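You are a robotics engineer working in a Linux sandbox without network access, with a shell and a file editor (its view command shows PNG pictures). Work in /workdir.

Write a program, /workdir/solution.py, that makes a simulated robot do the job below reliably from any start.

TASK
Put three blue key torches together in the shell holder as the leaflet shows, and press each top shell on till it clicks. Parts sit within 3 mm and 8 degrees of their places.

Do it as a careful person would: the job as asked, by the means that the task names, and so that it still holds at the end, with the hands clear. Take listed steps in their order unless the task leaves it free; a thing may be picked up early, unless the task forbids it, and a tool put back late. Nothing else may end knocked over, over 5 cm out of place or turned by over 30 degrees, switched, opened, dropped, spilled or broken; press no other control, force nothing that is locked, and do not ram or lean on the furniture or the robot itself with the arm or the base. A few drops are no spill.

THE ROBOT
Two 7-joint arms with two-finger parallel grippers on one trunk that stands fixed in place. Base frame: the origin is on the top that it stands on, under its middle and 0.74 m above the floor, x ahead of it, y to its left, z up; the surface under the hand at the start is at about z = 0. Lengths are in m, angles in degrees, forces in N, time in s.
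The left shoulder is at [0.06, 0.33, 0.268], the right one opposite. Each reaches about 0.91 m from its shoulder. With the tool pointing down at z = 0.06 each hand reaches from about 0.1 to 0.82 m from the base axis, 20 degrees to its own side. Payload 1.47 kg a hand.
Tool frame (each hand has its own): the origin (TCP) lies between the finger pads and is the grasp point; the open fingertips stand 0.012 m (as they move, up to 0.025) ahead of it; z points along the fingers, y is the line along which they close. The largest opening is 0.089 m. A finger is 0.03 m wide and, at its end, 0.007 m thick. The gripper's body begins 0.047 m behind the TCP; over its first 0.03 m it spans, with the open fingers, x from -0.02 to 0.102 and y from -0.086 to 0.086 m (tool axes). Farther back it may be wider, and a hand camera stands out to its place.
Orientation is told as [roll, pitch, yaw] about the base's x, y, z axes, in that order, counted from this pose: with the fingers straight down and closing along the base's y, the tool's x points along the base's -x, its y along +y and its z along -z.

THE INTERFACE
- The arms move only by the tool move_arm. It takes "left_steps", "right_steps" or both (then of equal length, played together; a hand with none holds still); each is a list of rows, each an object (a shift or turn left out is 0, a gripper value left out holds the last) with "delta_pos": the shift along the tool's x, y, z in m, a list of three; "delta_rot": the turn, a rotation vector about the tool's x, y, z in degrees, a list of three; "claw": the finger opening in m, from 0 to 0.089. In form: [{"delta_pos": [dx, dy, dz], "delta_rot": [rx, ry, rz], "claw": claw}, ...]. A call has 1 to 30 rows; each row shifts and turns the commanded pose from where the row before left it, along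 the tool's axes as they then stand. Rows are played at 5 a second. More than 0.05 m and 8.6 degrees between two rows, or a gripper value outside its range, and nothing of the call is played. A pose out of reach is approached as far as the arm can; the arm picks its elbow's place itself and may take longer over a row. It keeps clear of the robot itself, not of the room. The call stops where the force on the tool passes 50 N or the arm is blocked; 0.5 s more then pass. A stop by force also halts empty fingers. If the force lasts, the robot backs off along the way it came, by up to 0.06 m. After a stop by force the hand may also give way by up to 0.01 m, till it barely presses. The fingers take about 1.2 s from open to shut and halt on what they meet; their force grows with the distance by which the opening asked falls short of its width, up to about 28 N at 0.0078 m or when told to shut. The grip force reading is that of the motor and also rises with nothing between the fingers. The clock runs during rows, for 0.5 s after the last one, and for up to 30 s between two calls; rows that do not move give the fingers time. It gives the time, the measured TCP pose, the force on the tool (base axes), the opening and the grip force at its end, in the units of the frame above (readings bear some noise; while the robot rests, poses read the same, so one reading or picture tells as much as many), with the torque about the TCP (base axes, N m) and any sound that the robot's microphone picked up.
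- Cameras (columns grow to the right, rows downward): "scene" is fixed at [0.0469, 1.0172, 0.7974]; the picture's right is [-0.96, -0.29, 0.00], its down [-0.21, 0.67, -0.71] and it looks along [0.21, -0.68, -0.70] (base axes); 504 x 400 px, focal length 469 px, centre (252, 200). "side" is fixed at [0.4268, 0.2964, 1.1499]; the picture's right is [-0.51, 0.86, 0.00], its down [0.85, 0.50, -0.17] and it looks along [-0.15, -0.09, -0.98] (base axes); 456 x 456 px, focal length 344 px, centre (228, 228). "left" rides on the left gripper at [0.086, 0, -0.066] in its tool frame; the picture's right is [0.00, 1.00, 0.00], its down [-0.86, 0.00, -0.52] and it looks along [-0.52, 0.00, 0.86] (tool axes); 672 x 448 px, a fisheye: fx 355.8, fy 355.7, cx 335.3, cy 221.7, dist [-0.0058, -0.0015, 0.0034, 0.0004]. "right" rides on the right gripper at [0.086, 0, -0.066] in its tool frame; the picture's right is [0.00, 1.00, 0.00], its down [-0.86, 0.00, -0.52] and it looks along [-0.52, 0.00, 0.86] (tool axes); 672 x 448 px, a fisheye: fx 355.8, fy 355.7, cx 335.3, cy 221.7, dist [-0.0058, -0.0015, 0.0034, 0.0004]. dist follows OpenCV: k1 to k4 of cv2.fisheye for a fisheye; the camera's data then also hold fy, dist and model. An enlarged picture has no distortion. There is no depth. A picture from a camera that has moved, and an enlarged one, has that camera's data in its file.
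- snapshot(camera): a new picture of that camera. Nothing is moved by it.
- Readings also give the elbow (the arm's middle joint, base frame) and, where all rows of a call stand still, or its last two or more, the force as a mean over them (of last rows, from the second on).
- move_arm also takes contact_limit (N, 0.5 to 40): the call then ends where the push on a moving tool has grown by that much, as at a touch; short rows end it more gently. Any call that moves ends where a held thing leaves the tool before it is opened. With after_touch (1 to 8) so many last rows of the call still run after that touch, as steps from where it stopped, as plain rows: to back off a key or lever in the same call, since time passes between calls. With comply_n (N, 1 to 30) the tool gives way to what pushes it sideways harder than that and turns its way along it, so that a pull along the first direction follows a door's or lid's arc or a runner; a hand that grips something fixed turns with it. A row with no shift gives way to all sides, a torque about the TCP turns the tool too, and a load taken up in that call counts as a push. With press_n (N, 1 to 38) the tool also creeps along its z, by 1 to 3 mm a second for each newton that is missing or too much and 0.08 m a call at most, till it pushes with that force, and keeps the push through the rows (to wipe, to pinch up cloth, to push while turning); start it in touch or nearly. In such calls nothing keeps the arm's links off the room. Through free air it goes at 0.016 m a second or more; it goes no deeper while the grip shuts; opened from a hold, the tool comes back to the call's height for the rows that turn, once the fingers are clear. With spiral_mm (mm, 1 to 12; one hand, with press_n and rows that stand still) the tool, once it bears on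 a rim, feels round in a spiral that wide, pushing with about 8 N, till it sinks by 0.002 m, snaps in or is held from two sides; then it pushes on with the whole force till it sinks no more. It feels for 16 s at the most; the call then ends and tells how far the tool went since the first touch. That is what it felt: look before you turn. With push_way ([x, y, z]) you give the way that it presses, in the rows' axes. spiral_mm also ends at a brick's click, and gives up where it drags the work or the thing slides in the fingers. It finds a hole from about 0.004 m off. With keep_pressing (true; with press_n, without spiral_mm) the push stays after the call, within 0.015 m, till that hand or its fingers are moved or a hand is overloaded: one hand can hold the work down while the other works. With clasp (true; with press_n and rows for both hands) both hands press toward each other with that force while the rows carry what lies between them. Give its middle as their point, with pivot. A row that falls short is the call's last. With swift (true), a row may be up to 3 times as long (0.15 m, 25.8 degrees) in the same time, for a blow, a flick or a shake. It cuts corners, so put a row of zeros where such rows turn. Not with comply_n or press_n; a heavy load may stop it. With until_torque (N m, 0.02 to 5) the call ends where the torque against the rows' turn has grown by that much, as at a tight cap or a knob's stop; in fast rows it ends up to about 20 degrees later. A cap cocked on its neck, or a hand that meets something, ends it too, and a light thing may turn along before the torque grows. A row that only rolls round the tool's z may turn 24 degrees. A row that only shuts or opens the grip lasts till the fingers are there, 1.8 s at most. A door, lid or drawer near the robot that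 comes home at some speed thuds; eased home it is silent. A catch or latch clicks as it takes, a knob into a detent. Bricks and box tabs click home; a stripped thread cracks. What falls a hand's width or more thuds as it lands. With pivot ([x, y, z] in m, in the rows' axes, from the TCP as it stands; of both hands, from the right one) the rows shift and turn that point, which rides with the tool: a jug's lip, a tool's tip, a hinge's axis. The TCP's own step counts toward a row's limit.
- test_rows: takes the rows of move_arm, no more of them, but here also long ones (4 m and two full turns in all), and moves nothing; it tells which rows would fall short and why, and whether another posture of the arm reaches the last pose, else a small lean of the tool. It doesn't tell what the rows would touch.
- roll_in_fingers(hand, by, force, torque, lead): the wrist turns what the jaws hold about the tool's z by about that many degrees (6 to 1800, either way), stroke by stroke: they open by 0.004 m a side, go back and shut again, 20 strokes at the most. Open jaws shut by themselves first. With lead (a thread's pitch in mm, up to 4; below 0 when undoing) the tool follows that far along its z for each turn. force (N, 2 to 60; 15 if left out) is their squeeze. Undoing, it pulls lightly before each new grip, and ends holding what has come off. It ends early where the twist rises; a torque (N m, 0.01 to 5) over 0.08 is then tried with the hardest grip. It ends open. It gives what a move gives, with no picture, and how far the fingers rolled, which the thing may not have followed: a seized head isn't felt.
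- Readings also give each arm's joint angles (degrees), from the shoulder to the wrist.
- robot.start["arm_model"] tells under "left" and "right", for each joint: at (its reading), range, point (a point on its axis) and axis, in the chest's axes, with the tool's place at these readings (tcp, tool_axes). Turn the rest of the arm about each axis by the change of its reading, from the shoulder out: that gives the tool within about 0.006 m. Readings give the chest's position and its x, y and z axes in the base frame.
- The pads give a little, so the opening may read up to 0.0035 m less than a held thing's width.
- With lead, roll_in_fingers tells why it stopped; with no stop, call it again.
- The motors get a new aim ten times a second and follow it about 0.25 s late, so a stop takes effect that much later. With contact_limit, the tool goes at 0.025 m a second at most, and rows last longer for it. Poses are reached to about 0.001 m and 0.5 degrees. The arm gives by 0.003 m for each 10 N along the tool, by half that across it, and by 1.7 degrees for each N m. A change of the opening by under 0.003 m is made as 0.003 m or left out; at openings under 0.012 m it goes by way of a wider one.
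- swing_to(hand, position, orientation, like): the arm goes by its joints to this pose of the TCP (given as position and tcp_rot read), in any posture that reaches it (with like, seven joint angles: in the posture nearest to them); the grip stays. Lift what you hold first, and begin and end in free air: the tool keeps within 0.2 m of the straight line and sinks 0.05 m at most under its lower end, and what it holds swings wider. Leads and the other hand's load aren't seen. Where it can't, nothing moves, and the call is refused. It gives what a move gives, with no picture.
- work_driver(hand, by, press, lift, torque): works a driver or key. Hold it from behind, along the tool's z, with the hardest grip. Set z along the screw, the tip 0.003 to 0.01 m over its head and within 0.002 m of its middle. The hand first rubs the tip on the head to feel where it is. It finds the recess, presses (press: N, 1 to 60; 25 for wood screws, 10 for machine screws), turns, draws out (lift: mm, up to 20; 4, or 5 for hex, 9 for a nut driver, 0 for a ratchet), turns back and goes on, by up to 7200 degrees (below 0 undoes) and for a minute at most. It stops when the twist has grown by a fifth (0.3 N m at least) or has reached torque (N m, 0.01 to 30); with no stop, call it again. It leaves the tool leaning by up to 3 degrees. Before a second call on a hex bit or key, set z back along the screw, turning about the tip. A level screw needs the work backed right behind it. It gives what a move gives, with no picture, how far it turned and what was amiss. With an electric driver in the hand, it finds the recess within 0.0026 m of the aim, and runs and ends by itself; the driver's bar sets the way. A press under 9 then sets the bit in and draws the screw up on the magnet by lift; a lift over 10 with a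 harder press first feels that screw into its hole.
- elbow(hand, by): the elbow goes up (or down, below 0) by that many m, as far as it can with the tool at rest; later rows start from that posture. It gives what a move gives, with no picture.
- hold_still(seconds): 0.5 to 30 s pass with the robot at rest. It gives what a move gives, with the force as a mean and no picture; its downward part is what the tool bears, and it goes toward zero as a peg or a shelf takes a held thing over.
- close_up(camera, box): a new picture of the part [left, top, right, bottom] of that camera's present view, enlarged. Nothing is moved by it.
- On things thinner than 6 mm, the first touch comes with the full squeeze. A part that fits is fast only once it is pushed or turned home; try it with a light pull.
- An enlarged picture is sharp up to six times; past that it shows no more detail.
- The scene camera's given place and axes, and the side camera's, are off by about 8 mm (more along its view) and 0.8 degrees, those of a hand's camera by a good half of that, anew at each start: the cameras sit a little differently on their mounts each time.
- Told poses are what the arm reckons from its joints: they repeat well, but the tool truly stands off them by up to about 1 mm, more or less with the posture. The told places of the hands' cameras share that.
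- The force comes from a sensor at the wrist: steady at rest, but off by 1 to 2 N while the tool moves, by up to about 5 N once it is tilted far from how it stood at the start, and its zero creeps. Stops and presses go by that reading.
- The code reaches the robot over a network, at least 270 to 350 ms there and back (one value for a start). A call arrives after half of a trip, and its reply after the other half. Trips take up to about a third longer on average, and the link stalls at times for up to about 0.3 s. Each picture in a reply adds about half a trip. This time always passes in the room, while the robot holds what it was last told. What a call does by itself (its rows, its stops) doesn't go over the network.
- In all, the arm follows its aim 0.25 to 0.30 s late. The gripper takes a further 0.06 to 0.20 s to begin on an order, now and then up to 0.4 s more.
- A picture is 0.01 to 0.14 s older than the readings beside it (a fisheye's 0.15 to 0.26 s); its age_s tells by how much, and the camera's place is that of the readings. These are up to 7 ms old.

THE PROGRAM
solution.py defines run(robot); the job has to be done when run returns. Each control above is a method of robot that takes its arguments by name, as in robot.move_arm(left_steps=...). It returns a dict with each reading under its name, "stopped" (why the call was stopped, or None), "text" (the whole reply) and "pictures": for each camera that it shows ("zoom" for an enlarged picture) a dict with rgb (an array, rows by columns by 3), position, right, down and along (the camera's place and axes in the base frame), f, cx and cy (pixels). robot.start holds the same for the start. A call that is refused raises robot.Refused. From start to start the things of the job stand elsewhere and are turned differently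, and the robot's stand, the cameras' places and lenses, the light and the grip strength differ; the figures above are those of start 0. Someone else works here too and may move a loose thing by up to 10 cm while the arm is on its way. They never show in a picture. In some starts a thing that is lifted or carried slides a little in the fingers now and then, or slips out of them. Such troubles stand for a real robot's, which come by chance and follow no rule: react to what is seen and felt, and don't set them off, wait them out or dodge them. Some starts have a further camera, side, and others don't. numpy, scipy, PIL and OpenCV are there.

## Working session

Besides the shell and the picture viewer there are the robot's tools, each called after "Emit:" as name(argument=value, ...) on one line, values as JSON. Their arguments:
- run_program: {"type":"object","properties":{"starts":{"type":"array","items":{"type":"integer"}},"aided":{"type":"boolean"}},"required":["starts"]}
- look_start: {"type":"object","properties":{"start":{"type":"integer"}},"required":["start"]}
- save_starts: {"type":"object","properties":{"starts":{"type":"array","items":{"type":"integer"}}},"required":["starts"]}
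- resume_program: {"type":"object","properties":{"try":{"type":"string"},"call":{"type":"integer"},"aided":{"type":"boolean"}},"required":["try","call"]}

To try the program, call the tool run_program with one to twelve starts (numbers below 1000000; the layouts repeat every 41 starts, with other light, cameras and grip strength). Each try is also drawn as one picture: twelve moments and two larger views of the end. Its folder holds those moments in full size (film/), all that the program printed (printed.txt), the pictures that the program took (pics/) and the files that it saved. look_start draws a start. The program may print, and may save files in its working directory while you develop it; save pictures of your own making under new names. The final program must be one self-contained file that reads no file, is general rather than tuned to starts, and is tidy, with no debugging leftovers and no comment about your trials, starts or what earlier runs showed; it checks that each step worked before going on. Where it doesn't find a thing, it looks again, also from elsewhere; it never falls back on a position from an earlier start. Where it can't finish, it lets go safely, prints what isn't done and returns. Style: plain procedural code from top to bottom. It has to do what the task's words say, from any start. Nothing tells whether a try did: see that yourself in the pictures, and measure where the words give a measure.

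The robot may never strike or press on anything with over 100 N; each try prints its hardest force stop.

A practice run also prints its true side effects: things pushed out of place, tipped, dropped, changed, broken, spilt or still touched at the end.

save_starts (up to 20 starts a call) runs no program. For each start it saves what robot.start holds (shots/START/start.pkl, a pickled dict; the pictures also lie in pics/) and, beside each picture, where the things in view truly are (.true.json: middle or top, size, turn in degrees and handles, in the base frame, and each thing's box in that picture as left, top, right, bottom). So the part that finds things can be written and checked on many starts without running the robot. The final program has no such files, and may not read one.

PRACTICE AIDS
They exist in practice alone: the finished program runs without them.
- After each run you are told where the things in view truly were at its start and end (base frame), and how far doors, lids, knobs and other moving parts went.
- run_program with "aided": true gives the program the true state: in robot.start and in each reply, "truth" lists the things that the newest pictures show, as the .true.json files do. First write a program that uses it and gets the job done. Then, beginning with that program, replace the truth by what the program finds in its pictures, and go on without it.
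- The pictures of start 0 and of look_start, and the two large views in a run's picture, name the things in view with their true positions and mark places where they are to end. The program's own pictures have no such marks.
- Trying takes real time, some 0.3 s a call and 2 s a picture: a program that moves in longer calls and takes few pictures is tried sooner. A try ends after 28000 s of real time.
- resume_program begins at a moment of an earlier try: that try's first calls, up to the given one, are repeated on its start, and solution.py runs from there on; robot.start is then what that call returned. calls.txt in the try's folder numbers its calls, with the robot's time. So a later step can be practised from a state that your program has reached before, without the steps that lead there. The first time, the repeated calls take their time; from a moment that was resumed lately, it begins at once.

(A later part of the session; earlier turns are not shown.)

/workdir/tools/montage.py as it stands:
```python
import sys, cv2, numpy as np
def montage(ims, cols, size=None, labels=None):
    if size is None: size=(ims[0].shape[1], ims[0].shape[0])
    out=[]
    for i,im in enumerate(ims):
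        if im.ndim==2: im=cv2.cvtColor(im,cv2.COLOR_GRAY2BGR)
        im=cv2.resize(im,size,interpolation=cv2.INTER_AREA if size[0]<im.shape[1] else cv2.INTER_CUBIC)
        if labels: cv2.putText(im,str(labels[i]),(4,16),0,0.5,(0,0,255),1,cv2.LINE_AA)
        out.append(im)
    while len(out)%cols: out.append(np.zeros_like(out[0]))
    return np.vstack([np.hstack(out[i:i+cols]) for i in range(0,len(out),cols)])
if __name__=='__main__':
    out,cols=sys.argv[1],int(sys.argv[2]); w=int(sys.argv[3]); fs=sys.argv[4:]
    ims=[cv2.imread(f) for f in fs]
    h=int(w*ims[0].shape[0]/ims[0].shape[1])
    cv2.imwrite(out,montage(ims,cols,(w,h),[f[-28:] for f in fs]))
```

```bash
cd /workdir; cat src/60_grip* src/15_models*; cat dev/log.py dev/one.py dev/first.py dev/drop.py /tmp/p.py
```

```text
# ------------------------------------------------------------------ choosing a grip

# Where the fingertips' middle is on a part, the tool's yaws, and the part's width there. With these
# grips the fingers keep clear of the torch as the part is put in; the first yaw gives the better view.
SEAT_GRIPS = {
    'bottom shell': (-13, 3.3, 7, (0, 180), 44.4),
    'cell module': (-6, -1.85, 10.5, (0, 180), 13.9),
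    'reflector': (9, 0, -1.3, (0, 180), 27.8),
    'button': (-14, 0.05, 2.0, (180, 0), 11.9),
    'swivel ring': (-8.2, 0, -4, (0, 180), 29.8),
    'top shell': (-13, 3.3, RIM + 0.3, (0, 180), 44.4),
}
# Grips that only serve to lay a part down anew: a point between the pads, the part's axis along which
# they close, its width there and a price.
OTHER_GRIPS = {
    'bottom shell': [((-13, 3.3, 11), 1, 44.4, 0), ((33, 0, 11), 1, 32.7, 1)],
    'cell module': [((-4, -1.85, 9), 1, 13.9, 0), ((-2, 2, 9), 0, 32, 0.5), ((-4, -1, 8.9), 2, 17.85, 0)],
    'reflector': [((9, 0, 0), 1, 27.8, 0), ((0, 0, 0), 0, 21.7, 1)],
    'button': [((0, 0.05, 3.8), 1, 11.9, 0), ((0, -1.1, 3.8), 0, 13.1, 1), ((0, 0, 3.8), 2, 7.55, 0)],
    'swivel ring': [((-8.2, 0, 0), 1, 29.8, 0)],
    'top shell': [((-13, 3.3, 21), 1, 44.4, 0), ((33, 0, 21), 1, 32.7, 1)],
}
# Upright with the middle of the pads or an end of them, or leaning with their lower corner: lean, offset, price.
STANCES = [(0, 0, 0), (0, 10, 0.7), (0, -10, 0.7)] + [(lean * sign, -11 * sign, lean / 20)
                                                      for lean in (12, 24, 36, 48, 58) for sign in (1, -1)]


def seat_grips(kind):
    """The ring lies aslant on the table, so it has a grip that leans as much."""
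    x, y, z, yaws, width = SEAT_GRIPS[kind]
    return [dict(pose=shift(x, y, z) @ turn(y=lean) @ hand_pose(0, 0, tip_ahead(width), yaw), width=width, span=width,
                 play=2.2, price=0.8 * (kind == 'button' and yaw != yaws[0]) + lean / 20)
            for yaw in yaws for lean in (0, 6)[:1 + (kind == 'swivel ring')]]


def quarter_turns(kind, pose):
    """How far a part at this pose is tipped from its usual way of lying."""
    usual = KINDS[kind]['downs'][0]
    return np.degrees(np.arccos(np.clip(-pose[2, :3] @ usual / norm(usual), -1, 1))) / 90


def lowest(tool, gap):
    """The height of the fingertips, or that of the hand's body less a margin."""
    points = hand_points(gap)
    return (apply(tool, points)[:, 2] - 6 * (points[:, 2] < -20)).min()


def release_for(kind, grip, width):
    """The tool's pose that puts down a part in this grip as low and as near to its usual lie as can be, and its lie."""
    options = []
    for down in KINDS[kind]['downs']:
        rest = lying(kind, down)
        for tilt in (0, 10, -10, 20, -20) + (40, -40, 60, -60) * kind.endswith('shell'):
            tool = grounded(kind, turn(*tilt * (rest @ grip)[:3, 1]) @ rest) @ grip
            drop = max(0.3 - lowest(tool, width), 0)
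            options.append(dict(release=raised(tool, drop), rest=rest,
                                price=5 * quarter_turns(kind, rest) + abs(tilt) / 15 + drop / 3))
    return min(options, key=lambda option: option['price'])


def span_of(kind, pose, tool, width):
    """How wide the fingers must be to come down on both sides of a part at this pose."""
    part, fingers = apply(pose, KINDS[kind]['model']['cloud']), apply(tool, hand_points(width))
    along = np.cross(tool[:3, 1], [0, 0, 1])
    reach = fingers[fingers[:, 2] < max(part[:, 2].max(), fingers[:, 2].min()) + 3] @ along
    between = part[(part @ along > reach.min() - 2) & (part @ along < reach.max() + 2)]
    return np.max(2 * np.abs((between - tool[:3, 3]) @ tool[:3, 1]), initial=width)


def other_grips(kind, pose, skews=(0,)):
    """Grips for a part that lies at this pose, each with the way to put it down again.

    A grip that begins askew turns the part as the fingers close; the reflector's thin rim tends to turn the wrong way.
    """
    grips, floor = [], apply(pose, KINDS[kind]['model']['points'])[:, 2].min()
    for twin in KINDS[kind]['twins'][:1 if quarter_turns(kind, pose) < 0.2 else None]:
        for point, axis, width, price in OTHER_GRIPS[kind]:
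            across, middle = (pose @ twin)[:3, axis], apply(pose @ twin, point)
            frame = turn(z=np.degrees(np.arctan2(-across[0], across[1])))
            frame = shift(*middle) @ frame @ turn(x=np.degrees(np.arcsin(np.clip(across[2], -1, 1))))
            for half, (lean, offset, extra) in product((0, 180) * bool(abs(across[2]) < 0.72), STANCES):
                tips = frame @ shift(z=-2 - 4 * np.cos(np.radians(lean))) @ turn(z=half) @ turn(y=lean) @ shift(offset)
                square = tips @ DOWN @ shift(z=-tip_ahead(width))
                sunk = max(floor + 0.3 - lowest(square, width), 0)
                way = release_for(kind, inverse(pose @ twin) @ raised(square, sunk), width)
                for skew in skews * bool(sunk < 7):
                    tool = shift(*middle) @ turn(z=skew) @ shift(*-middle) @ raised(square, sunk)
                    awry = 4 * abs(across[2]) + abs(skew) / (3 if (kind, axis) == ('reflector', 1) else 15)
                    grips.append(dict(way, pose=inverse(pose) @ tool, width=width, span=span_of(kind, pose, tool, width),
                                      play=5 - sunk, price=way['price'] + price + extra + awry))
    return sorted((grip for grip in grips if grip['span'] < WIDEST - 12), key=lambda grip: grip['price'])


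def obstacles(world, but):
    """Points all over the holder, the tray and every part but this one."""
    clouds = [apply(thing['pose'], KINDS[thing['kind']]['model']['cloud']) for thing in world['things'] if thing is not but]
    return np.vstack(clouds + [apply(world['holder'], HOLDER_BODY)] + [apply(tray, TRAY) for tray in world['trays']])


def around(points, place):
    """Those of the points that a hand at this place could meet."""
    return points[norm(points[:, :2] - place[:2]) < 150]


def posture_price(world, arm, tool, gap):
    """How awkward this pose of the tool is for the arm; infinite where it can't take it."""
    above = drawn_back(tool, 50)
    if not (in_reach(arm, tool, 3) and in_reach(arm, above, 3)):
        return np.inf
    sight = np.linspace((above @ arm['eye'])[:3, 3], tool[:3, 3], 12)
    room = room_left(world, np.vstack([sight] + [apply(drawn_back(tool, z), hand_points(gap)) for z in (0, 17, 34, 50)]))
    failures = sum(max(gap_between(at_height(pose, tool[2, 3]), tool)) < 10 for pose in arm['failed'])
    price = max(0, 20 - room) / 5 + 3 * (room < 4) + (not in_reach(arm, tool, 12)) + 0.5 * arm['parked'] + 4 * failures
    return np.inf if room < 1 or failures > 1 else price


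def ways_to_take(world, thing, grips):
    """The arms, grips and openings with which the part can be taken as it lies, the cheapest first."""
    near = around(obstacles(world, thing), thing['pose'][:3, 3])
    ways = []
    for grip in grips:
        tool = thing['pose'] @ grip['pose']
        sunk = max(points_of(thing)[:, 2].min() + 0.3 - lowest(tool, grip['width']), 0)
        arms = [arm for arm in world['arms'] if in_reach(arm, tool) and sunk <= max(grip['play'], 0.1)]
        options = [(np.inf, 0, 0)]
        for lift, slack in product((0, 2, 4), (12, 6, 3)):
            extra = lift + 12 / slack - 1
            if arms and lift <= max(grip['play'], 0) and extra < min(options)[0]:
                pose, gap = raised(tool, sunk + lift), grip['span'] + slack
                room = clearance(near, pose, grip['width'], gap)
                tight = max(4 - room, 0) / 2 + max(14 - room_left(world, apply(pose, hand_points(gap))), 0) * gap / 40
                options += [(extra + tight + 4 * (room < 1), lift, slack)] * bool(room > -1)
        price, lift, slack = min(options)
        pose, gap = raised(tool, sunk + lift), grip['span'] + slack
        ways += [dict(grip, arm=arm, gap=gap, pose=inverse(thing['pose']) @ pose,
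                      price=grip['price'] + price + posture_price(world, arm, pose, gap)) for arm in arms if price < np.inf]
    return sorted((way for way in ways if way['price'] < np.inf), key=lambda way: way['price'])


def allowed(world, thing, way):
    """Whether the arm can come in to this grip. Where that is in doubt, the robot is asked."""
    arm, tool = way['arm'], thing['pose'] @ way['pose']
    if posture_price(world, arm, tool, way['gap']) < 0.6:
        return True
    make_way(world, arm)
    above = clear_above(arm, tool, way['gap'])
    poses = path(arm, route(world, arm, above, CARRY, way['gap']) or [above])
    poses = poses[::-(len(poses) // 21 + 1)][::-1] + [drawn_back(tool, height) for height in (30, 24, 19, 14, 9, 5, 0)]
    rows = rows_through(arm['aim'], poses)
    rows[0]['claw'] = way['gap'] / 1000
    text = arm['robot'].test_rows(**{arm['hand'] + '_steps': rows})['text']
    trace('   asked', arm['hand'], polar(arm, tool), way['width'], way['gap'], way['price'], text[:160])
    return 'fall short' not in text or ('another posture' in text and 'body' not in text)


def direct_way(world, thing, seat):
    """The best way to take the part so that the same grip serves at its seat, or None."""
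    grips = seat_grips(thing['kind']) if quarter_turns(thing['kind'], thing['pose']) < 0.2 else []
    ways = [dict(way, price=way['price'] + posture_price(world, way['arm'], seat @ way['pose'], way['gap']))
            for way in ways_to_take(world, thing, grips)]
    return min((way for way in ways if way['price'] < 6), key=lambda way: way['price'], default=None)


def stop_for(world, thing, way, seats):
    """A free place to lay the part that is held in this way, from where it can go on towards the seats; or None."""
    kind, tipped = thing['kind'], quarter_turns(thing['kind'], way['rest'])
    spots = np.stack(np.meshgrid(np.arange(130, 500, 20.0), np.arange(-300, 700, 20.0), [0]), -1).reshape(-1, 1, 3)
    others = dict(world, things=[other for other in world['things'] if other is not thing])
    cloud = obstacles(world, thing)
    room = np.minimum(KDTree(cloud[:, :2]).query(spots[:, 0, :2])[0], room_left(world, spots) - 70)
    spots = spots[room > size_of(KINDS[kind]['model']) + 20, 0]
    spots = spots[np.argsort(sum(norm(spots - pose[:3, 3]) for pose in [thing['pose']] + seats))]
    righting = [grip for grip in other_grips(kind, way['rest']) if quarter_turns(kind, grip['rest']) < tipped - 0.3
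                ][:6] if tipped > 0.2 else []
    for spot, yaw in product(spots[::3], (0, 45, -45, 90, -90, 135, -135, 180)):
        place = shift(*spot) @ turn(z=yaw_of(world['holder']) + yaw)
        tool, laid = place @ way['release'], dict(kind=kind, pose=place @ way['rest'])
        if (posture_price(world, way['arm'], tool, way['gap']) < 1
                and clearance(around(cloud, spot), tool, way['width'], way['gap']) > 3):
            onward = [next(iter(ways_to_take(others, laid, righting)), None) if righting else direct_way(others, laid, seat)
                      for seat in seats]
            if all(step and step['price'] < (righting[0]['price'] if righting else 0) + 1.6 for step in onward):
                return place
    return None


# ------------------------------------------------------------------ the parts, as measured in close pictures

RIM = 16.0
PLATE = 8.0
NEST_PITCH = 80.0
ON_TRAY = 12.7

# Sections of a shell: x, its two sides at the rim and its depth, before its side and back are cut flat.
SECTIONS = np.array([
    (-43.8, -1.0, 4.3, 2.6), (-43.4, -3.6, 6.8, 3.8), (-42.7, -6.2, 9.65, 5.65), (-41.5, -9.0, 12.4, 7.7),
    (-39.5, -12.1, 15.45, 9.9), (-37, -14.65, 18.05, 11.9), (-34, -16.95, 20.3, 13.6), (-31, -18.7, 21.95, 14.75),
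    (-28, -20.0, 23.2, 15.65), (-24, -21.2, 24.4, 16.45), (-19, -21.9, 25.2, 17.15), (-13, -22.2, 25.5, 17.45),
    (-7, -21.9, 25.25, 17.3), (-2, -21.15, 24.5, 16.7), (2, -20.1, 23.4, 15.8), (5, -18.8, 22.15, 15.0),
    (8, -17.15, 20.45, 13.9), (11, -15.0, 18.2, 13.2), (13, -14.05, 16.2, 13.5), (15, -14.1, 14.3, 13.65),
    (18, -14.6, 14.6, 14.4), (22, -15.5, 15.5, 15.3), (26, -16.3, 16.3, 16.1), (43.5, -16.35, 16.35, 16.15),
    (44.2, -15.75, 15.75, 15.8)])
FLAT_SIDE = -18.9
OUTLINE = np.vstack([SECTIONS[::-1, [0, 2]], SECTIONS[:, [0, 1]]])
OUTLINE[:, 1] = 0.55 * np.logaddexp(OUTLINE[:, 1] / 0.55, FLAT_SIDE / 0.55)
HOLE = circle(1) * [13.83, 4.18] + [-15.0, 14.0] - np.outer(2 * circle(1)[:, 0] ** 2 - 1, [0, 0.56])
NOTCH = shift(7.4, 15.26, 12.0) @ turn(z=-38.5)
ALONG_X = turn(y=90)


def inset(line, by):
    along = np.gradient(line, axis=0)
    return line + by * along[:, ::-1] * [-1, 1] / norm(along)[:, None]


def dome(sense):
    """A shell's outside; sense is 1 for the top shell and -1 for the bottom one."""
    x, low, high, depth = SECTIONS.T[:, :, None]
    power = np.interp(x, [8, 18], [0.9, 0.99])
    across, up = circle(1, 32)[:17].T
    y = (high + low + (high - low) * np.sign(across) * np.abs(across) ** power) / 2
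    y = 0.55 * np.logaddexp(y / 0.55, FLAT_SIDE / 0.55)
    z = -0.55 * np.logaddexp(-depth * np.abs(up) ** power / 0.55, -16.15 / 0.55)
    return loft(np.stack([x + 0 * y, y, RIM + sense * z], -1), closed=False)


def lip(x, sense):
    return moved(shift(z=RIM) @ ALONG_X, wire(circle(12.42)[:13, ::-1] * [-sense, 1], x, False))


def bottom_shell():
    inner, collar = inset(OUTLINE, 1.57), inset(HOLE, -1.57)
    inner[[1, -2], 0] = 42.6
    pieces = [dome(-1), lip(44.2, -1), lip(42.65, -1)]
    pieces += [wire(part, RIM, False) for part in (inner[1:6], inner[9:24], inner[26:-1])]
    pieces += [wire(HOLE, RIM), wire(collar, RIM)]
    pieces += [box(x - 1.55, x + 1.55, y, y + 2, 7, 13.05) for x in (-21.03, -3.11) for y in (-13.64, 2.93)]
    pieces += [box(-28.8, -26.84, -9.0, 0.95, 7, 13.05), box(11.77, 13.6, -4, 4, 7, 13.05),
               box(17.26, 19.33, -4.95, 4.95, 7, 14.1), box(-36.4, -34.6, -3, 6.3, 11.7, 15.6)]
    pieces += [box(19.7, 24.3, y, y + 2.94, 11, 14.1) for y in (-12.8, 9.86)]
    pieces += [moved(NOTCH, box(x, x + 3.45, -3.5, -1.65, 0, 3.5)) for x in (-6.45, 3.0)]
    post = lathe([(12, 2.73), (RIM, 2.73), (RIM, 1.07), (18.4, 1.07), (19.2, 0.5)], 10)
    return mesh(pieces + [moved(shift(x, y), post) for x, y in ((15.92, 9.35), (15.92, -9.35), (-34.43, -7.98))])


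def top_shell():
    return mesh([dome(1), lip(44.2, 1)])


def cell_module():
    return mesh([box(-18.4, 10.1, -8.8, 3.46, 0, 17.85), box(-18.9, 19.1, 3.46, 5.09, 0, 17.85),
                 box(11.6, 17.6, 5.09, 7.9, 6, 11.85), wire(rectangle(-15, 6.65, -5, 1.45), 17.85),
                 moved(shift(14.6, 0, 9) @ turn(x=-90), lathe([(7.9, 1.8), (9.15, 1.8)], 10))])


def reflector():
    profile = [(-11, 8.75), (-10.19, 9.56), (-8.41, 9.56), (-8.41, 5.66), (-5.88, 5.66), (-3, 8.21), (0.5, 10.35),
               (4, 11.98), (7.28, 12.86), (7.28, 13.88), (10.75, 13.88), (10.75, 12.53), (-4.9, 3.0)]
    return mesh([moved(ALONG_X, lathe(profile))])


def button():
    rings = [wire(rounded(-2.77, 2.77, -2.02, 2.02, radius), y)[0]
             for y, radius in ((-0.09, 1.76), (4.24, 1.76), (5.12, 1.52), (5.76, 0.88), (6.0, 0.15))]
    return mesh([box(-2.45, 2.45, -5.9, -2.19, 0, 7.55), box(-6.56, 6.56, -2.19, -0.09, 0, 7.55),
                 moved(shift(z=3.78) @ turn(x=-90), loft(rings, caps=True))])


def swivel_ring():
    loop = [(-1.02, 13.1), (-1.02, 14.6), (-0.7, 14.9), (0.7, 14.9), (1.02, 14.6), (1.02, 13.1), (-1.02, 13.1)]
    barrel = [(3.82, 2.62), (6.86, 4.24), (13.96, 4.24), (14.85, 3.35), (14.85, 1.94), (18.81, 1.94),
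              (18.81, 3.35), (19.7, 4.24), (22.07, 4.24), (22.96, 3.35)]
    return mesh([moved(shift(-8.2), lathe(loop, 32, False)), moved(ALONG_X, lathe(barrel, 16))])


def holder(nests):
    """The printed outlines on the plate, whose top is z = 0."""
    lines = inset(OUTLINE, 0.08), inset(HOLE, 0.15)
    return mesh([wire(line + [0, k * NEST_PITCH], 0) for k in nests for line in lines])


def finger():
    """A pad and its backing; the origin is at the middle of the tip, and y points away from the other finger."""
    return mesh([moved(turn(x=90), prism(rounded(-11.87, 11.87, -35.23, -3.57, 2.85), -2.09, 0.04)),
                 moved(turn(x=90), prism(rounded(-12.76, 12.76, -36.24, -2.69, 2.96), -7.08, -2.09))])


def leaflet():
    """The corners of the leaning card and of its foot; its front edge lies along y."""
    return np.array([(x, y, z) for y in (-212, 212) for x, z in ((0, 0), (150, 265), (190, 0))], float)


def holder_body():
    """Points on the plate, and on the pins and blocks that stand round the nests."""
    places = [(-39.5, 19), (-39.5, -15.8), (35.5, 19.3), (35.5, -19.3), (47.5, 13.3), (47.5, -13.3)]
    nest = np.vstack([prism(circle(3, 8) + place, 8, 16)[0] for place in places] + [BLOCK])
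    return np.vstack([grid((-99, 62), (-129, 129), (0, 0))] + [nest + [0, k * NEST_PITCH, 0] for k in (-1, 0, 1)])


# For each kind of part, in the leaflet's order: its mesh, its colours, its place in the torch, the directions
# that can point down as it rests (the usual one first), and the turns that leave its shape as it is.
KINDS = {
    'bottom shell': dict(model=bottom_shell(), colours=['blue'], seat=shift(),
                         downs=[(0, 0, -1), (0, 0, 1)], twins=[shift()]),
    'cell module': dict(model=cell_module(), colours=['pale'], seat=shift(-7.7, -2.5, 7.07),
                        downs=[(0, 0, -1), (0, -1, 0), (-0.12, 1, 0), (0, 0, 1)], twins=[shift()]),
    'reflector': dict(model=reflector(), colours=['pale'], seat=shift(31, 0, RIM),
                      downs=[(-0.25, 0, -1), (1, 0, 0), (-1, 0, 0)], twins=[turn(x=a) for a in range(0, 360, 30)]),
    'button': dict(model=button(), colours=['pink'], seat=NOTCH @ shift(0, 1.44, 0.1),
                   downs=[(0, 0, -1), (0, -1, 0), (0, 1, 0), (1, 0.45, 0)], twins=[shift(), shift(z=7.55) @ turn(y=180)]),
    'swivel ring': dict(model=swivel_ring(), colours=['tray', 'pale'], seat=shift(-60.2, 1.65, RIM),
                        downs=[(-0.107, 0, -1)], twins=[shift(), turn(x=180)]),
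    'top shell': dict(model=top_shell(), colours=['blue'], seat=shift(),
                      downs=[(0, 0, -1), (0, 0, 1)], twins=[shift()]),
}
HOLDER = holder((-1, 0, 1))
NEST = holder((0,))
BLOCK = grid((-86, -74), (-5, 8), (0, 15))
HOLDER_BODY = holder_body()
TRAY = np.vstack([grid((-31, 77), (-29, 29), (0, 4)), grid((40, 72), (-15, 15), (15, 15))])



import pickle, time, base64
np.set_printoptions(suppress=True, linewidth=200, precision=2)
LOG = open('log.txt', 'w')
SHOTS = []
CALLS = [0]
BEGUN = time.time()
LIMIT = [3600]
TRUTH = [None]
def trace(*a):
    LOG.write(' '.join(str(round(float(x), 2)) if isinstance(x, (float, np.floating)) else str(x).replace('np.float64', '') for x in a) + '\n'); LOG.flush()
log = trace
_view_from = view_from
def view_from(arm, picture):
    view = _view_from(arm, picture)
    SHOTS.append(dict(hand=arm['hand'], pose=arm['pose'], eye=arm['eye'], gap=arm['gap'], f=picture['f'], position=np.array(picture['position']), truth=TRUTH[0]))
    pickle.dump(SHOTS, open('meta.pkl', 'wb'))
    LOG.write('[%d] ' % (len(SHOTS) - 1))
    return view
class Counted:
    def __init__(self, robot): self.robot = robot; self.start = robot.start; self.Refused = robot.Refused
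    def __getattr__(self, name):
        def call(**k):
            CALLS[0] += 1
            if time.time() - BEGUN > LIMIT[0]: raise TimeoutError
            reply = getattr(self.robot, name)(**k)
            if isinstance(reply, dict) and reply.get('truth'): TRUTH[0] = reply['truth']
            return reply
        return call
def save_world(world, name=None):
    strip = lambda a: {k: v for k, v in a.items() if k != 'robot'}
    pickle.dump(dict(world, arms=[strip(a) for a in world['arms']]), open(name or 'world_%d.pkl' % CALLS[0], 'wb'))
    if not name: trace('=== saved at call', CALLS[0], 'cpu', time.process_time())
def resumed(robot):
    CALLS[0] = RESUME_CALL
    world = pickle.loads(base64.b64decode(RESUME_WORLD))
    robot = Counted(robot)
    for arm in world['arms']: arm['robot'] = robot
    return world

_note = note
def note(arm, reply):
    stopped = _note(arm, reply)
    extra = [l[:150] for l in arm['text'].split('\n') if any(w in l for w in ('reach', 'short', 'clear', 'blocked', 'spiral', 'felt', 'sank'))]
    if VERBOSE[0] and (stopped or extra): trace('      >>', stopped, extra)
    return stopped
VERBOSE = [True]

def run(robot):
    world = resumed(robot)
    for k in range(STEPS):
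        kind = next(kind for kind in globals().get('ONLY', KINDS) if nests_lacking(world, kind))
        advance(world, kind)

_run = run
def run(robot):
    try:
        if 'RESUME_CALL' in globals():
            world = resumed(robot)
            assemble(world)
            finish(world)
        else:
            _run(Counted(robot))
    except TimeoutError:
        print('DEV TIME LIMIT')

DROP_RATE = 0.4
RNG = np.random.default_rng(int(time.time() * 1000) % 100000)
_play = play
def play(arm, rows, **options):
    if len(arm['load']) and len(rows) >= 5 and not options and arm['pose'][2, 3] > 45 and all('claw' not in r for r in rows) \
            and norm(np.sum([r['delta_pos'][:2] for r in rows], 0)) > 0.06 and RNG.random() < DROP_RATE:
        k = int(RNG.integers(max(len(rows) // 3 - 3, 0), len(rows) - 1))
        gap = arm['gap']
        rows = [dict(r) for r in rows[:k + 4]]
        rows[k]['claw'] = (gap + 14) / 1000
        _play(arm, rows)
        _play(arm, [{'claw': max(gap - 8, 0) / 1000}, {}])
        arm['aim'] = arm['pose']
        trace('  FORCED DROP', arm['pose'][:3, 3])
        return 'dropped'
    return _play(arm, rows, **options)
_find_again = find_again
def find_again(world, arm, thing):
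    _find_again(world, arm, thing)
    trace('  TRUE', [(np.round(np.array(t.get('centre', t.get('middle', [0]))) * 1000).tolist(), t.get('yaw'), t.get('tilt')) for t in TRUTH[0] or [] if thing['kind'].split()[0] in t['name']])

def run(robot):
    world = resumed(robot)
    for arm in world['arms']:
        note(arm, robot.start); arm['aim'] = arm['pose']
    for nest in range(3):
        true_up(world, world['arms'][1], nest)
        trace([(t['name'], t['centre'][1], t['yaw']) for t in TRUTH[0] if t['name'] in ('swivel ring', 'top shell')])
```

```bash
cd /workdir; cat src/20_fit*; ls runs | tail -8; cat runs/061_start52/log.txt | cut -c1-220
```

```text
# ------------------------------------------------------------------ fitting meshes to pictures


def pixels(view, points):
    """Where points of the camera's frame show in the picture."""
    x, y, z = np.moveaxis(points, -1, 0)
    if 'dist' not in view:
        z = np.maximum(z, 1.0)
        return np.stack([view['f'] * x / z, view['f'] * y / z], -1) + view['centre']
    radius = np.hypot(x, y) + 1e-9
    angle = np.arctan2(radius, z)
    scale = view['f'] * angle * np.polyval(np.r_[view['dist'][::-1], 1], np.minimum(angle, 1.3) ** 2) / radius
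    return np.stack([x * scale, y * scale], -1) + view['centre']


def cross2(a, b):
    return a[..., 0] * b[..., 1] - a[..., 1] * b[..., 0]


def hidden(points, triangles):
    """Which points lie behind one of the triangles; all in the camera's frame."""
    triangles = triangles[(triangles[..., 2] > 5).all(1)]
    spots = points[:, :2] / points[:, 2:]
    corners = triangles[..., :2] / triangles[..., 2:]
    inside = ((spots[:, None] >= corners.min(1)) & (spots[:, None] <= corners.max(1))).all(2)
    i, k = np.nonzero(inside)
    arms = corners[k] - spots[i, None]
    shares = cross2(np.roll(arms, -1, 1), np.roll(arms, -2, 1))
    shares /= shares.sum(1, keepdims=True) + 1e-15
    behind = (shares > -1e-6).all(1) & ((shares / triangles[k, :, 2]).sum(1) * (points[i, 2] - 0.6) > 1)
    return np.bincount(i[behind], minlength=len(points)) > 0


def in_picture(view, points):
    """Which points of the camera's frame lie within the picture."""
    spots = pixels(view, points)
    return ((spots > 4) & (spots < view['size'] - 5)).all(-1) & (points[..., 2] > 20)


def share_in_sight(view, points):
    seen = apply(inverse(view['pose']), points)
    seen = seen[in_picture(view, seen)]
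    return np.sum(~hidden(seen, view['screens'])) / len(points)


def edge_samples(model, pose, view, count):
    """Points along the model's edges that the camera sees, and the edges' normals in the picture.

    pose is the model's place in the camera's frame.
    """
    points = apply(pose, model['points'])
    spots = pixels(view, points)
    a, b = model['edges'].T
    along = spots[b] - spots[a]
    sides = [cross2(along, spots[w] - spots[a]) for w in model['wings'].T]
    length = np.cumsum(norm(along) * (model['sharp'] | (sides[0] * sides[1] > 0)))
    at = (np.arange(count) + 0.5) * length[-1] / count
    k = np.searchsorted(length, at)
    share = ((length[k] - at) / norm(along[k]))[:, None]
    seen = points[a[k]] * share + points[b[k]] * (1 - share)
    good = in_picture(view, seen)
    good[good] = ~hidden(seen[good], np.vstack([points[model['faces']], view['screens']]))
    normals = along[k, ::-1] * [1, -1] / norm(along[k])[:, None]
    return apply(inverse(pose), seen[good]), normals[good]


def lookup(image, spots):
    """The image's values at fractional pixels; spots has three or more axes."""
    flat = spots.reshape(spots.shape[0], -1, 2).astype(np.float32)
    values = cv2.remap(image, flat, None, cv2.INTER_LINEAR, borderMode=cv2.BORDER_REPLICATE)
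    return values.reshape(spots.shape[:-1] + image.shape[2:])


def edge_strength(view, slope):
    """From 0 to 1, how surely this change of colour per pixel is an edge."""
    return slope ** 2 / (slope ** 2 + view['faint'] ** 2)


def edge_offers(view, spots, normals, reach):
    """The strongest edges along each normal: how many pixels away, and how sure."""
    steps = np.arange(-reach - 2, reach + 3)
    beside = np.arange(-4, 5, 2)[:, None] * (normals[:, None, ::-1] * [1, -1])
    lines = spots[:, None, None] + steps[:, None, None] * normals[:, None, None] + beside[:, None]
    colours = lookup(view['image'], lines).mean(2)
    slope = norm(colours[:, 2:] - colours[:, :-2]) / 2
    left, middle, right = slope[:, :-2], slope[:, 1:-1], slope[:, 2:]
    peaks = np.where((middle > left) & (middle >= right), middle, 0)
    places = steps[2:-2] + np.clip(0.5 * (left - right) / np.minimum(left + right - 2 * middle, -1e-6), -1, 1)
    best = np.argsort(-peaks, 1)[:, :4]
    return np.take_along_axis(places, best, 1), edge_strength(view, np.take_along_axis(peaks, best, 1))


def fit(model, views, place, values, leeway, spreads=(1.0, 0.4, 0.15), count=900):
    """Change the values till the model's edges lie on the pictures' edges.

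    place(values, view) is the model's pose in that camera's frame. leeway is how far each
    value may stray from 0, and spreads how far off the edges may lie in each round.
    Returns the values and the share of the edges that was found.
    """
    values = np.array(values, float)
    found = 0.0
    finest = 0.8 * norm(apply(place(values, views[0]), middle_of(model))) / views[0]['f']
    for spread in np.maximum(spreads, finest):
        sets = []
        for view in views:
            pose = place(values, view)
            points, normals = edge_samples(model, pose, view, count)
            if len(points) < 20:
                continue
            seen = apply(pose, points)
            grain = np.median(seen[:, 2]) / view['f']
            spots = pixels(view, seen)
            places, sure = edge_offers(view, spots, normals, int(2.5 * spread / grain) + 2)
            sets.append((view, points, normals * grain, spots, places * grain, sure))
        if not sets:
            return values, 0.0
        places, sure = (np.vstack([s[k] for s in sets]) for k in (4, 5))

        def offsets(v):
            return np.concatenate([((pixels(view, apply(place(v, view), points)) - spots) * normals).sum(1)
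                                   for view, points, normals, spots, _, _ in sets])

        start = values.copy()
        base = offsets(start)
        slopes = np.stack([(offsets(start + d) - base) / 0.01 for d in 0.01 * np.eye(len(start))], 1)
        for width in np.geomspace(spread, max(0.45 * spread, 0.1), 12):
            misses = places - (slopes @ (values - start))[:, None]
            votes = sure * np.exp(-0.5 * (misses / width) ** 2)
            found = votes.max(1).mean()
            votes /= votes.sum(1, keepdims=True) + 0.25
            trust = 60 * len(sets) / len(votes) / (0.03 + 0.5 * width) ** 2
            normal = trust * (slopes.T * votes.sum(1)) @ slopes + np.diag(1 / np.square(leeway))
            values += np.linalg.solve(normal, trust * slopes.T @ (votes * misses).sum(1) - values / np.square(leeway))
    return values, found


def refine(model, views, pose, leeway, spreads=(1.0, 0.4, 0.15), axes=None, count=900):
    """The pose near this one that fits best, and the share of the edges found.

    leeway is along and about the axes, which are level and follow the model's x unless given.
    """
    frame = turn(z=yaw_of(pose)) if axes is None else axes.copy()
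    frame[:3, 3] = apply(pose, middle_of(model))
    rest = inverse(frame) @ pose
    values, found = fit(model, views, lambda v, view: inverse(view['pose']) @ frame @ pose_from(v) @ rest,
                        np.zeros(6), np.array(leeway, float), spreads, count)
    return frame @ pose_from(values) @ rest, found


def best_fit(model, views, guesses, leeway, axes=None):
    """The best of the fits that begin at these guesses; of two alike, the one nearer to the first guess."""
    def merit(result):
        return result[1] - 0.005 * sum(gap_between(guesses[0], result[0]))

    rough = [refine(model, views, guess, leeway, (1.5, 0.8, 0.4, 0.25), axes, 250) for guess in guesses]
    rough = sorted(rough, key=merit)[-3:]
    return max((refine(model, views, pose, leeway, (0.6, 0.3, 0.15), axes) for pose, _ in rough), key=merit)


def overhead(view, middle, half, grain):
    """The same picture as a camera at its place would take it straight down.

    It shows a square round the middle, with grain mm to a pixel at the middle's height.
    """
    place = view['pose'][:3, 3]
    steps = np.arange(-half, half + grain / 2, grain)
    ground = middle + np.stack(np.broadcast_arrays(steps, -steps[:, None], 0.0), -1)
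    seen = apply(inverse(view['pose']), ground)
    spots = pixels(view, seen)
    coarser = grain * view['f'] / norm(middle - place)
    image = cv2.GaussianBlur(view['image'], (0, 0), max(0.5 * coarser - 0.4, 0.01))
    free = np.ones(image.shape[:2], np.uint8)
    for triangle in view['screens']:
        cv2.fillConvexPoly(free, np.rint(pixels(view, triangle)).astype(np.int32), 0)
    shown = in_picture(view, seen) & (lookup(free, spots) > 0)
    pose = shift(*place) @ turn(x=180)
    return dict(f=(place[2] - middle[2]) / grain, centre=((place - ground[0, 0]) * [1, -1, 0])[:2] / grain,
                image=lookup(image, spots), faint=view['faint'] + 3, pose=pose, ground=ground, shown=shown,
                size=np.array(shown.shape), screens=apply(inverse(pose) @ view['pose'], view['screens']))


def search(model, view, guess, reach, swing, count=3):
    """The poses that match best among those within reach mm and swing degrees of the guess."""
    middle, size = apply(guess, middle_of(model)), size_of(model)
    grain = max(0.25 + size / 60, 0.8 * norm(middle - view['pose'][:3, 3]) / view['f'])
    span = int(reach / grain) + 1
    top = overhead(view, middle, 1.4 * size + reach + 4 * grain, grain)
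    slopes = np.stack([cv2.Sobel(top['image'], cv2.CV_32F, *d) / 8 for d in ((1, 0), (0, 1))], -1)
    whole = norm(norm(slopes)) + 1e-6
    maps = []
    for normal in circle(1, 24)[:12]:
        slope = norm(slopes @ normal)
        match = edge_strength(top, slope) * (slope / whole) ** 6 * top['shown']
        maps.append(np.pad(cv2.GaussianBlur(match, (0, 0), 0.8), span))
    windows = np.lib.stride_tricks.sliding_window_view(np.array(maps), (2 * span + 1,) * 2, (1, 2))
    turns = int(swing / np.degrees(2 * grain / size))
    poses = [shift(*middle) @ turn(z=yaw) @ shift(*-middle) @ guess
             for yaw in np.linspace(-swing, swing, 2 * turns + 3)]
    scores = np.zeros((len(poses),) + windows.shape[3:])
    for pose, score in zip(poses, scores):
        seen = inverse(top['pose']) @ pose
        points, normals = edge_samples(model, seen, top, 240)
        columns, rows = np.rint(pixels(top, apply(seen, points))).astype(int).T
        bins = np.rint(np.arctan2(normals[:, 1], normals[:, 0]) * 12 / np.pi).astype(int) % 12
        score += windows[bins, rows, columns].sum(0) / (len(bins) + 10)
    peaks = np.flatnonzero(scores == ndimage.maximum_filter(scores, (7, 9, 9), mode='nearest'))
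    best = np.unravel_index(peaks[np.argsort(-scores.flat[peaks])[:count]], scores.shape)
    return [shift((column - span) * grain, (span - row) * grain) @ poses[k] for k, row, column in zip(*best)]


def locate(model, view, guess, reach, swing, leeway, count=3):
    """Search, then fit: poses with the share of the edges found, the best first."""
    spreads = np.geomspace(0.4 + size_of(model) / 50, 0.2, 3)
    fits = [refine(model, [view], pose, leeway, spreads) for pose in search(model, view, guess, reach, swing, count)]
    return sorted(fits, key=lambda result: -result[1])
057_start50
057_start51
057_start52
057_start53
058_start53
059_start53
060_start52
061_start52
[0]   top [-1.54  0.6   0.04  0.04 -0.28 -1.18] 0.84
  ring [ 0.58 -2.51 -0.87 -0.63  3.42  2.11] 0.52
[('swivel ring', 0.101, 2.0), ('swivel ring', 0.021, 0.0), ('swivel ring', -0.059, 7.0), ('top shell', 0.103, 0.0)]
[1]   top [-1.   -1.03 -0.35  0.06 -0.28 -0.4 ] 0.88
  ring [ 0.12 -0.39 -1.09  0.28  3.8  -1.55] 0.54
[('swivel ring', 0.101, 2.0), ('swivel ring', 0.021, 0.0), ('swivel ring', -0.059, 7.0), ('top shell', 0.103, 0.0)]
[2]   top [-0.36 -1.31 -0.06  0.16 -0.34 -0.43] 0.87
  ring [-0.09 -0.96 -1.01 -0.78  3.84 -0.49] 0.53
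[('swivel ring', 0.101, 2.0), ('swivel ring', 0.021, 0.0), ('swivel ring', -0.059, 7.0), ('top shell', 0.103, 0.0)]
```

```bash
cd /workdir; ls runs/061_start52 runs/061_start52/pics; cat tools/see.py | head -40
```

```text
runs/061_start52:
calls.txt
film
film.png
log.txt
meta.pkl
pics
printed.txt
solution.py

runs/061_start52/pics:
651_zoom.json
651_zoom.png
653_zoom.json
653_zoom.png
655_zoom.json
655_zoom.png
exec(open('/workdir/tools/vis.py').read())
run,s=sys.argv[1],int(sys.argv[2]); ks=[int(k) for k in sys.argv[3:]]
ims=[np.ascontiguousarray(runview(run,s,k)['rgb'][:,:,::-1]) for k in ks]
tile(ims,min(len(ks),3),400,labels=[str(k) for k in ks])
for k in ks: print(k,six_of(runview(run,s,k)['tool']@DOWN).round(0))
```

```bash
cd /workdir; cat tools/vis.py
```

```text
import sys,glob,pickle
sys.path.insert(0,'/workdir/tools')
from montage import montage
for f in sorted(glob.glob('/workdir/src/[0-8]*.py')): exec(compile(open(f).read(),f,'exec'))
def load(run): return pickle.load(open(glob.glob(f'/workdir/runs/{run}*/shots.pkl')[0],'rb'))
def oldview(s):
    he=np.load(f"/workdir/tools/he0_{s['hand']}.npy")[:6]
    A=np.stack([s['right'],s['down'],s['along']],1); U,_,V=np.linalg.svd(A); T=np.eye(4); T[:3,:3]=U@V; T[:3,3]=np.array(s['position'])*1000
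    img=cv2.GaussianBlur(s['rgb'].astype(np.float32),(0,0),1.0)
    return dict(f=s['f'],centre=np.array([s['cx'],s['cy']])-0.5,told=T,pose=T@pose_from(he),image=img,rgb=s['rgb'],faint=2.5,screens=np.zeros((0,3,3)))
def draw(view,items,scale=1.0,crop=True,flip=True):
    im=cv2.resize(np.ascontiguousarray(view['rgb'][:,:,::-1]),None,fx=scale,fy=scale,interpolation=cv2.INTER_CUBIC); allp=[]
    for k,(model,T) in enumerate(items):
        pts,n=edge_samples(model,T,view,2000)
        uv=(pixels(view,apply(T,pts))+0.5)*scale-0.5; allp.append(uv)
        for u in uv: cv2.circle(im,(int(u[0]*16),int(u[1]*16)),10,[(0,0,255),(0,255,255),(255,0,255)][k%3],-1,cv2.LINE_AA,4)
    allp=np.vstack(allp)
    if crop and len(allp):
        lo=np.maximum(allp.min(0)-15,0).astype(int); hi=(allp.max(0)+15).astype(int); im=im[lo[1]:hi[1],lo[0]:hi[0]]
    return np.ascontiguousarray(im[::-1,::-1]) if flip else im
def tile(ims,cols,w,h=None,labels=None,out='/workdir/v/m.png'):
    h=h or w; o=[]
    for im in ims:
        k=min(w/im.shape[1],h/im.shape[0]); r=cv2.resize(im,(max(1,int(im.shape[1]*k)),max(1,int(im.shape[0]*k))),interpolation=cv2.INTER_AREA if k<1 else cv2.INTER_CUBIC)
        z=np.zeros((h,w,3),np.uint8); z[:r.shape[0],:r.shape[1]]=r; o.append(z)
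    cv2.imwrite(out,montage(o,cols,(w,h),labels))
def shapefit(build,p0,psig,views,T0,spreads=(1.2,0.7,0.4,-1,0.3,0.2,0.15,0.12),count=2500,vsig=(0.5,0.5,0.4,0.1,0.1,0.15),gsig=(2,2,.3,.3,.3,2)):
    """fit shape parameters together with one common and one per-view pose"""
    p0=np.array(p0,float); p=p0.copy(); g=np.zeros(6); x=np.zeros((len(views),6)); nv=len(views)
    free=False
    for spread in spreads:
        if spread<0: free=True; continue
        m=build(p); dm=[build(p+d)['points'] for d in 0.01*np.eye(len(p))]
        J=[];PL=[];SU=[]
        for i,v in enumerate(views):
            pl=lambda g,xi: inverse(v['pose'])@T0@pose_from(g)@pose_from(xi)
            T=pl(g,x[i]); pts,n=edge_samples(m,T,v,count)
            a,b=m['points'][m['edges'][:,0]],m['points'][m['edges'][:,1]]; ab=b-a
            ks=[];ts=[]
            for q in pts:
                t=np.clip(((q-a)*ab).sum(1)/((ab*ab).sum(1)+1e-12),0,1); k=norm(a+ab*t[:,None]-q).argmin(); ks.append(k); ts.append(t[k])
            ks=np.array(ks); ts=np.array(ts)[:,None]; at=lambda P:P[m['edges'][ks,0]]*(1-ts)+P[m['edges'][ks,1]]*ts
            seen=apply(T,pts); grain=np.median(seen[:,2])/v['f']; sp=pixels(v,seen)
            off=lambda T,P:((pixels(v,apply(T,P))-sp)*n).sum(1)*grain
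            places,sure=edge_offers(v,sp,n,int(2.5*spread/grain)+2)
            j=np.zeros((len(pts),len(p)+6+6*nv))
            for k in range(len(p)): j[:,k]=off(T,at(dm[k]))/0.01
            for k,d in enumerate(0.01*np.eye(6)): j[:,len(p)+k]=off(pl(g+d,x[i]),pts)/0.01; j[:,len(p)+6+6*i+k]=off(pl(g,x[i]+d),pts)/0.01
            J.append(j);PL.append(places*grain);SU.append(sure)
        J=np.vstack(J);PL=np.vstack(PL);SU=np.vstack(SU)
        z0=np.r_[p-p0,g,x.ravel()]; z=z0.copy(); lee=np.r_[(psig if free else 1e-4)*np.ones(len(p)),gsig,np.tile(vsig,nv)]
        for width in np.geomspace(spread,max(0.45*spread,0.08),10):
            mi=PL-(J@(z-z0))[:,None]; vo=SU*np.exp(-.5*(mi/width)**2); found=vo.max(1).mean(); vo/=vo.sum(1,keepdims=True)+0.25
            tr=0.3/(0.03+0.5*width)**2
            z+=np.linalg.solve(tr*(J.T*vo.sum(1))@J+np.diag(1/lee**2),tr*J.T@(vo*mi).sum(1)-z/lee**2)
        p=p0+z[:len(p)]; g=z[len(p):len(p)+6]; x=z[len(p)+6:].reshape(nv,6)
    print('found',round(found,3),'g',np.round(g,2)); print(np.round(x,2))
    return p,[inverse(v['pose'])@T0@pose_from(g)@pose_from(x[i]) for i,v in enumerate(views)]
np.set_printoptions(suppress=True,linewidth=160)
def rect(view,T,F,ext,res=0.04,grid=2):
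    """picture of the plane z=0 of frame F (in the model's frame); T is the model in the camera's frame"""
    us=np.arange(ext[0],ext[1],res); vs=np.arange(ext[3],ext[2],-res); U,W=np.meshgrid(us,vs)
    uv=pixels(view,apply(T@F,np.stack([U,W,0*U],-1))).astype(np.float32)
    im=cv2.remap(np.ascontiguousarray(view['rgb'][:,:,::-1]),uv,None,cv2.INTER_CUBIC); o=im.copy()
    for u in range(int(np.ceil(ext[0]/grid))*grid,int(ext[1])+1,grid):
        x=int(round((u-ext[0])/res)); cv2.line(o,(x,0),(x,len(vs)),(0,255,255),1); cv2.putText(im,str(u),(x+2,12),0,0.45,(0,0,255),1,cv2.LINE_AA)
    for v in range(int(np.ceil(ext[2]/grid))*grid,int(ext[3])+1,grid):
        y=int(round((ext[3]-v)/res)); cv2.line(o,(0,y),(len(us),y),(0,255,255),1); cv2.putText(im,str(v),(2,y-2),0,0.45,(0,0,255),1,cv2.LINE_AA)
    return cv2.addWeighted(im,0.8,o,0.2,0)
import json,os,re
def picview(f,gap=88.9):
    p=json.load(open(f[:-4]+'.json')); p['rgb']=cv2.imread(f)[:,:,::-1]
    M=shift(86.3,0,-65.9)@turn(-24.4,-24.4,87.6)
    v=view_from(dict(pose=camera_pose(p)@inverse(M),eye=M,gap=gap),p); v['rgb']=p['rgb']; return v
def runpics(run,start,pat='*'): return sorted(glob.glob(f'/workdir/runs/{run}_start{start}/pics/{pat}.png'))
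def truth(n):
    d={}
    for f in glob.glob(f'/workdir/shots/{n}/pics/*.true.json'):
        j=json.load(open(f))
        for t in (j if isinstance(j,list) else j.get('things',j)): d[(t['name'],tuple(t['centre']))]=t
    return list(d.values())
def trace(*a): print(*a)
np.set_printoptions(precision=2)
def runview(run,start,k,eye=None):
    d=f'/workdir/runs/{run}_start{start}'; m=pickle.load(open(d+'/meta.pkl','rb'))[k]
    fs=[f for f in sorted(glob.glob(d+'/pics/*.png'),key=lambda f:int(os.path.basename(f).split('_')[0])) if not os.path.basename(f).startswith('000_')]
    f=fs[k+len(fs)-len(pickle.load(open(d+'/meta.pkl','rb')))]
    p=json.load(open(f[:-4]+'.json')); p['rgb']=cv2.imread(f)[:,:,::-1]; assert abs(p['f']-m['f'])<0.2
    v=view_from(dict(m,eye=m['eye'] if eye is None else eye),p); v['rgb']=p['rgb']; return v
def runworld(run,start): return pickle.load(open(f'/workdir/runs/{run}_start{start}/world.pkl','rb'))
def save_hunt(*a): pass
```

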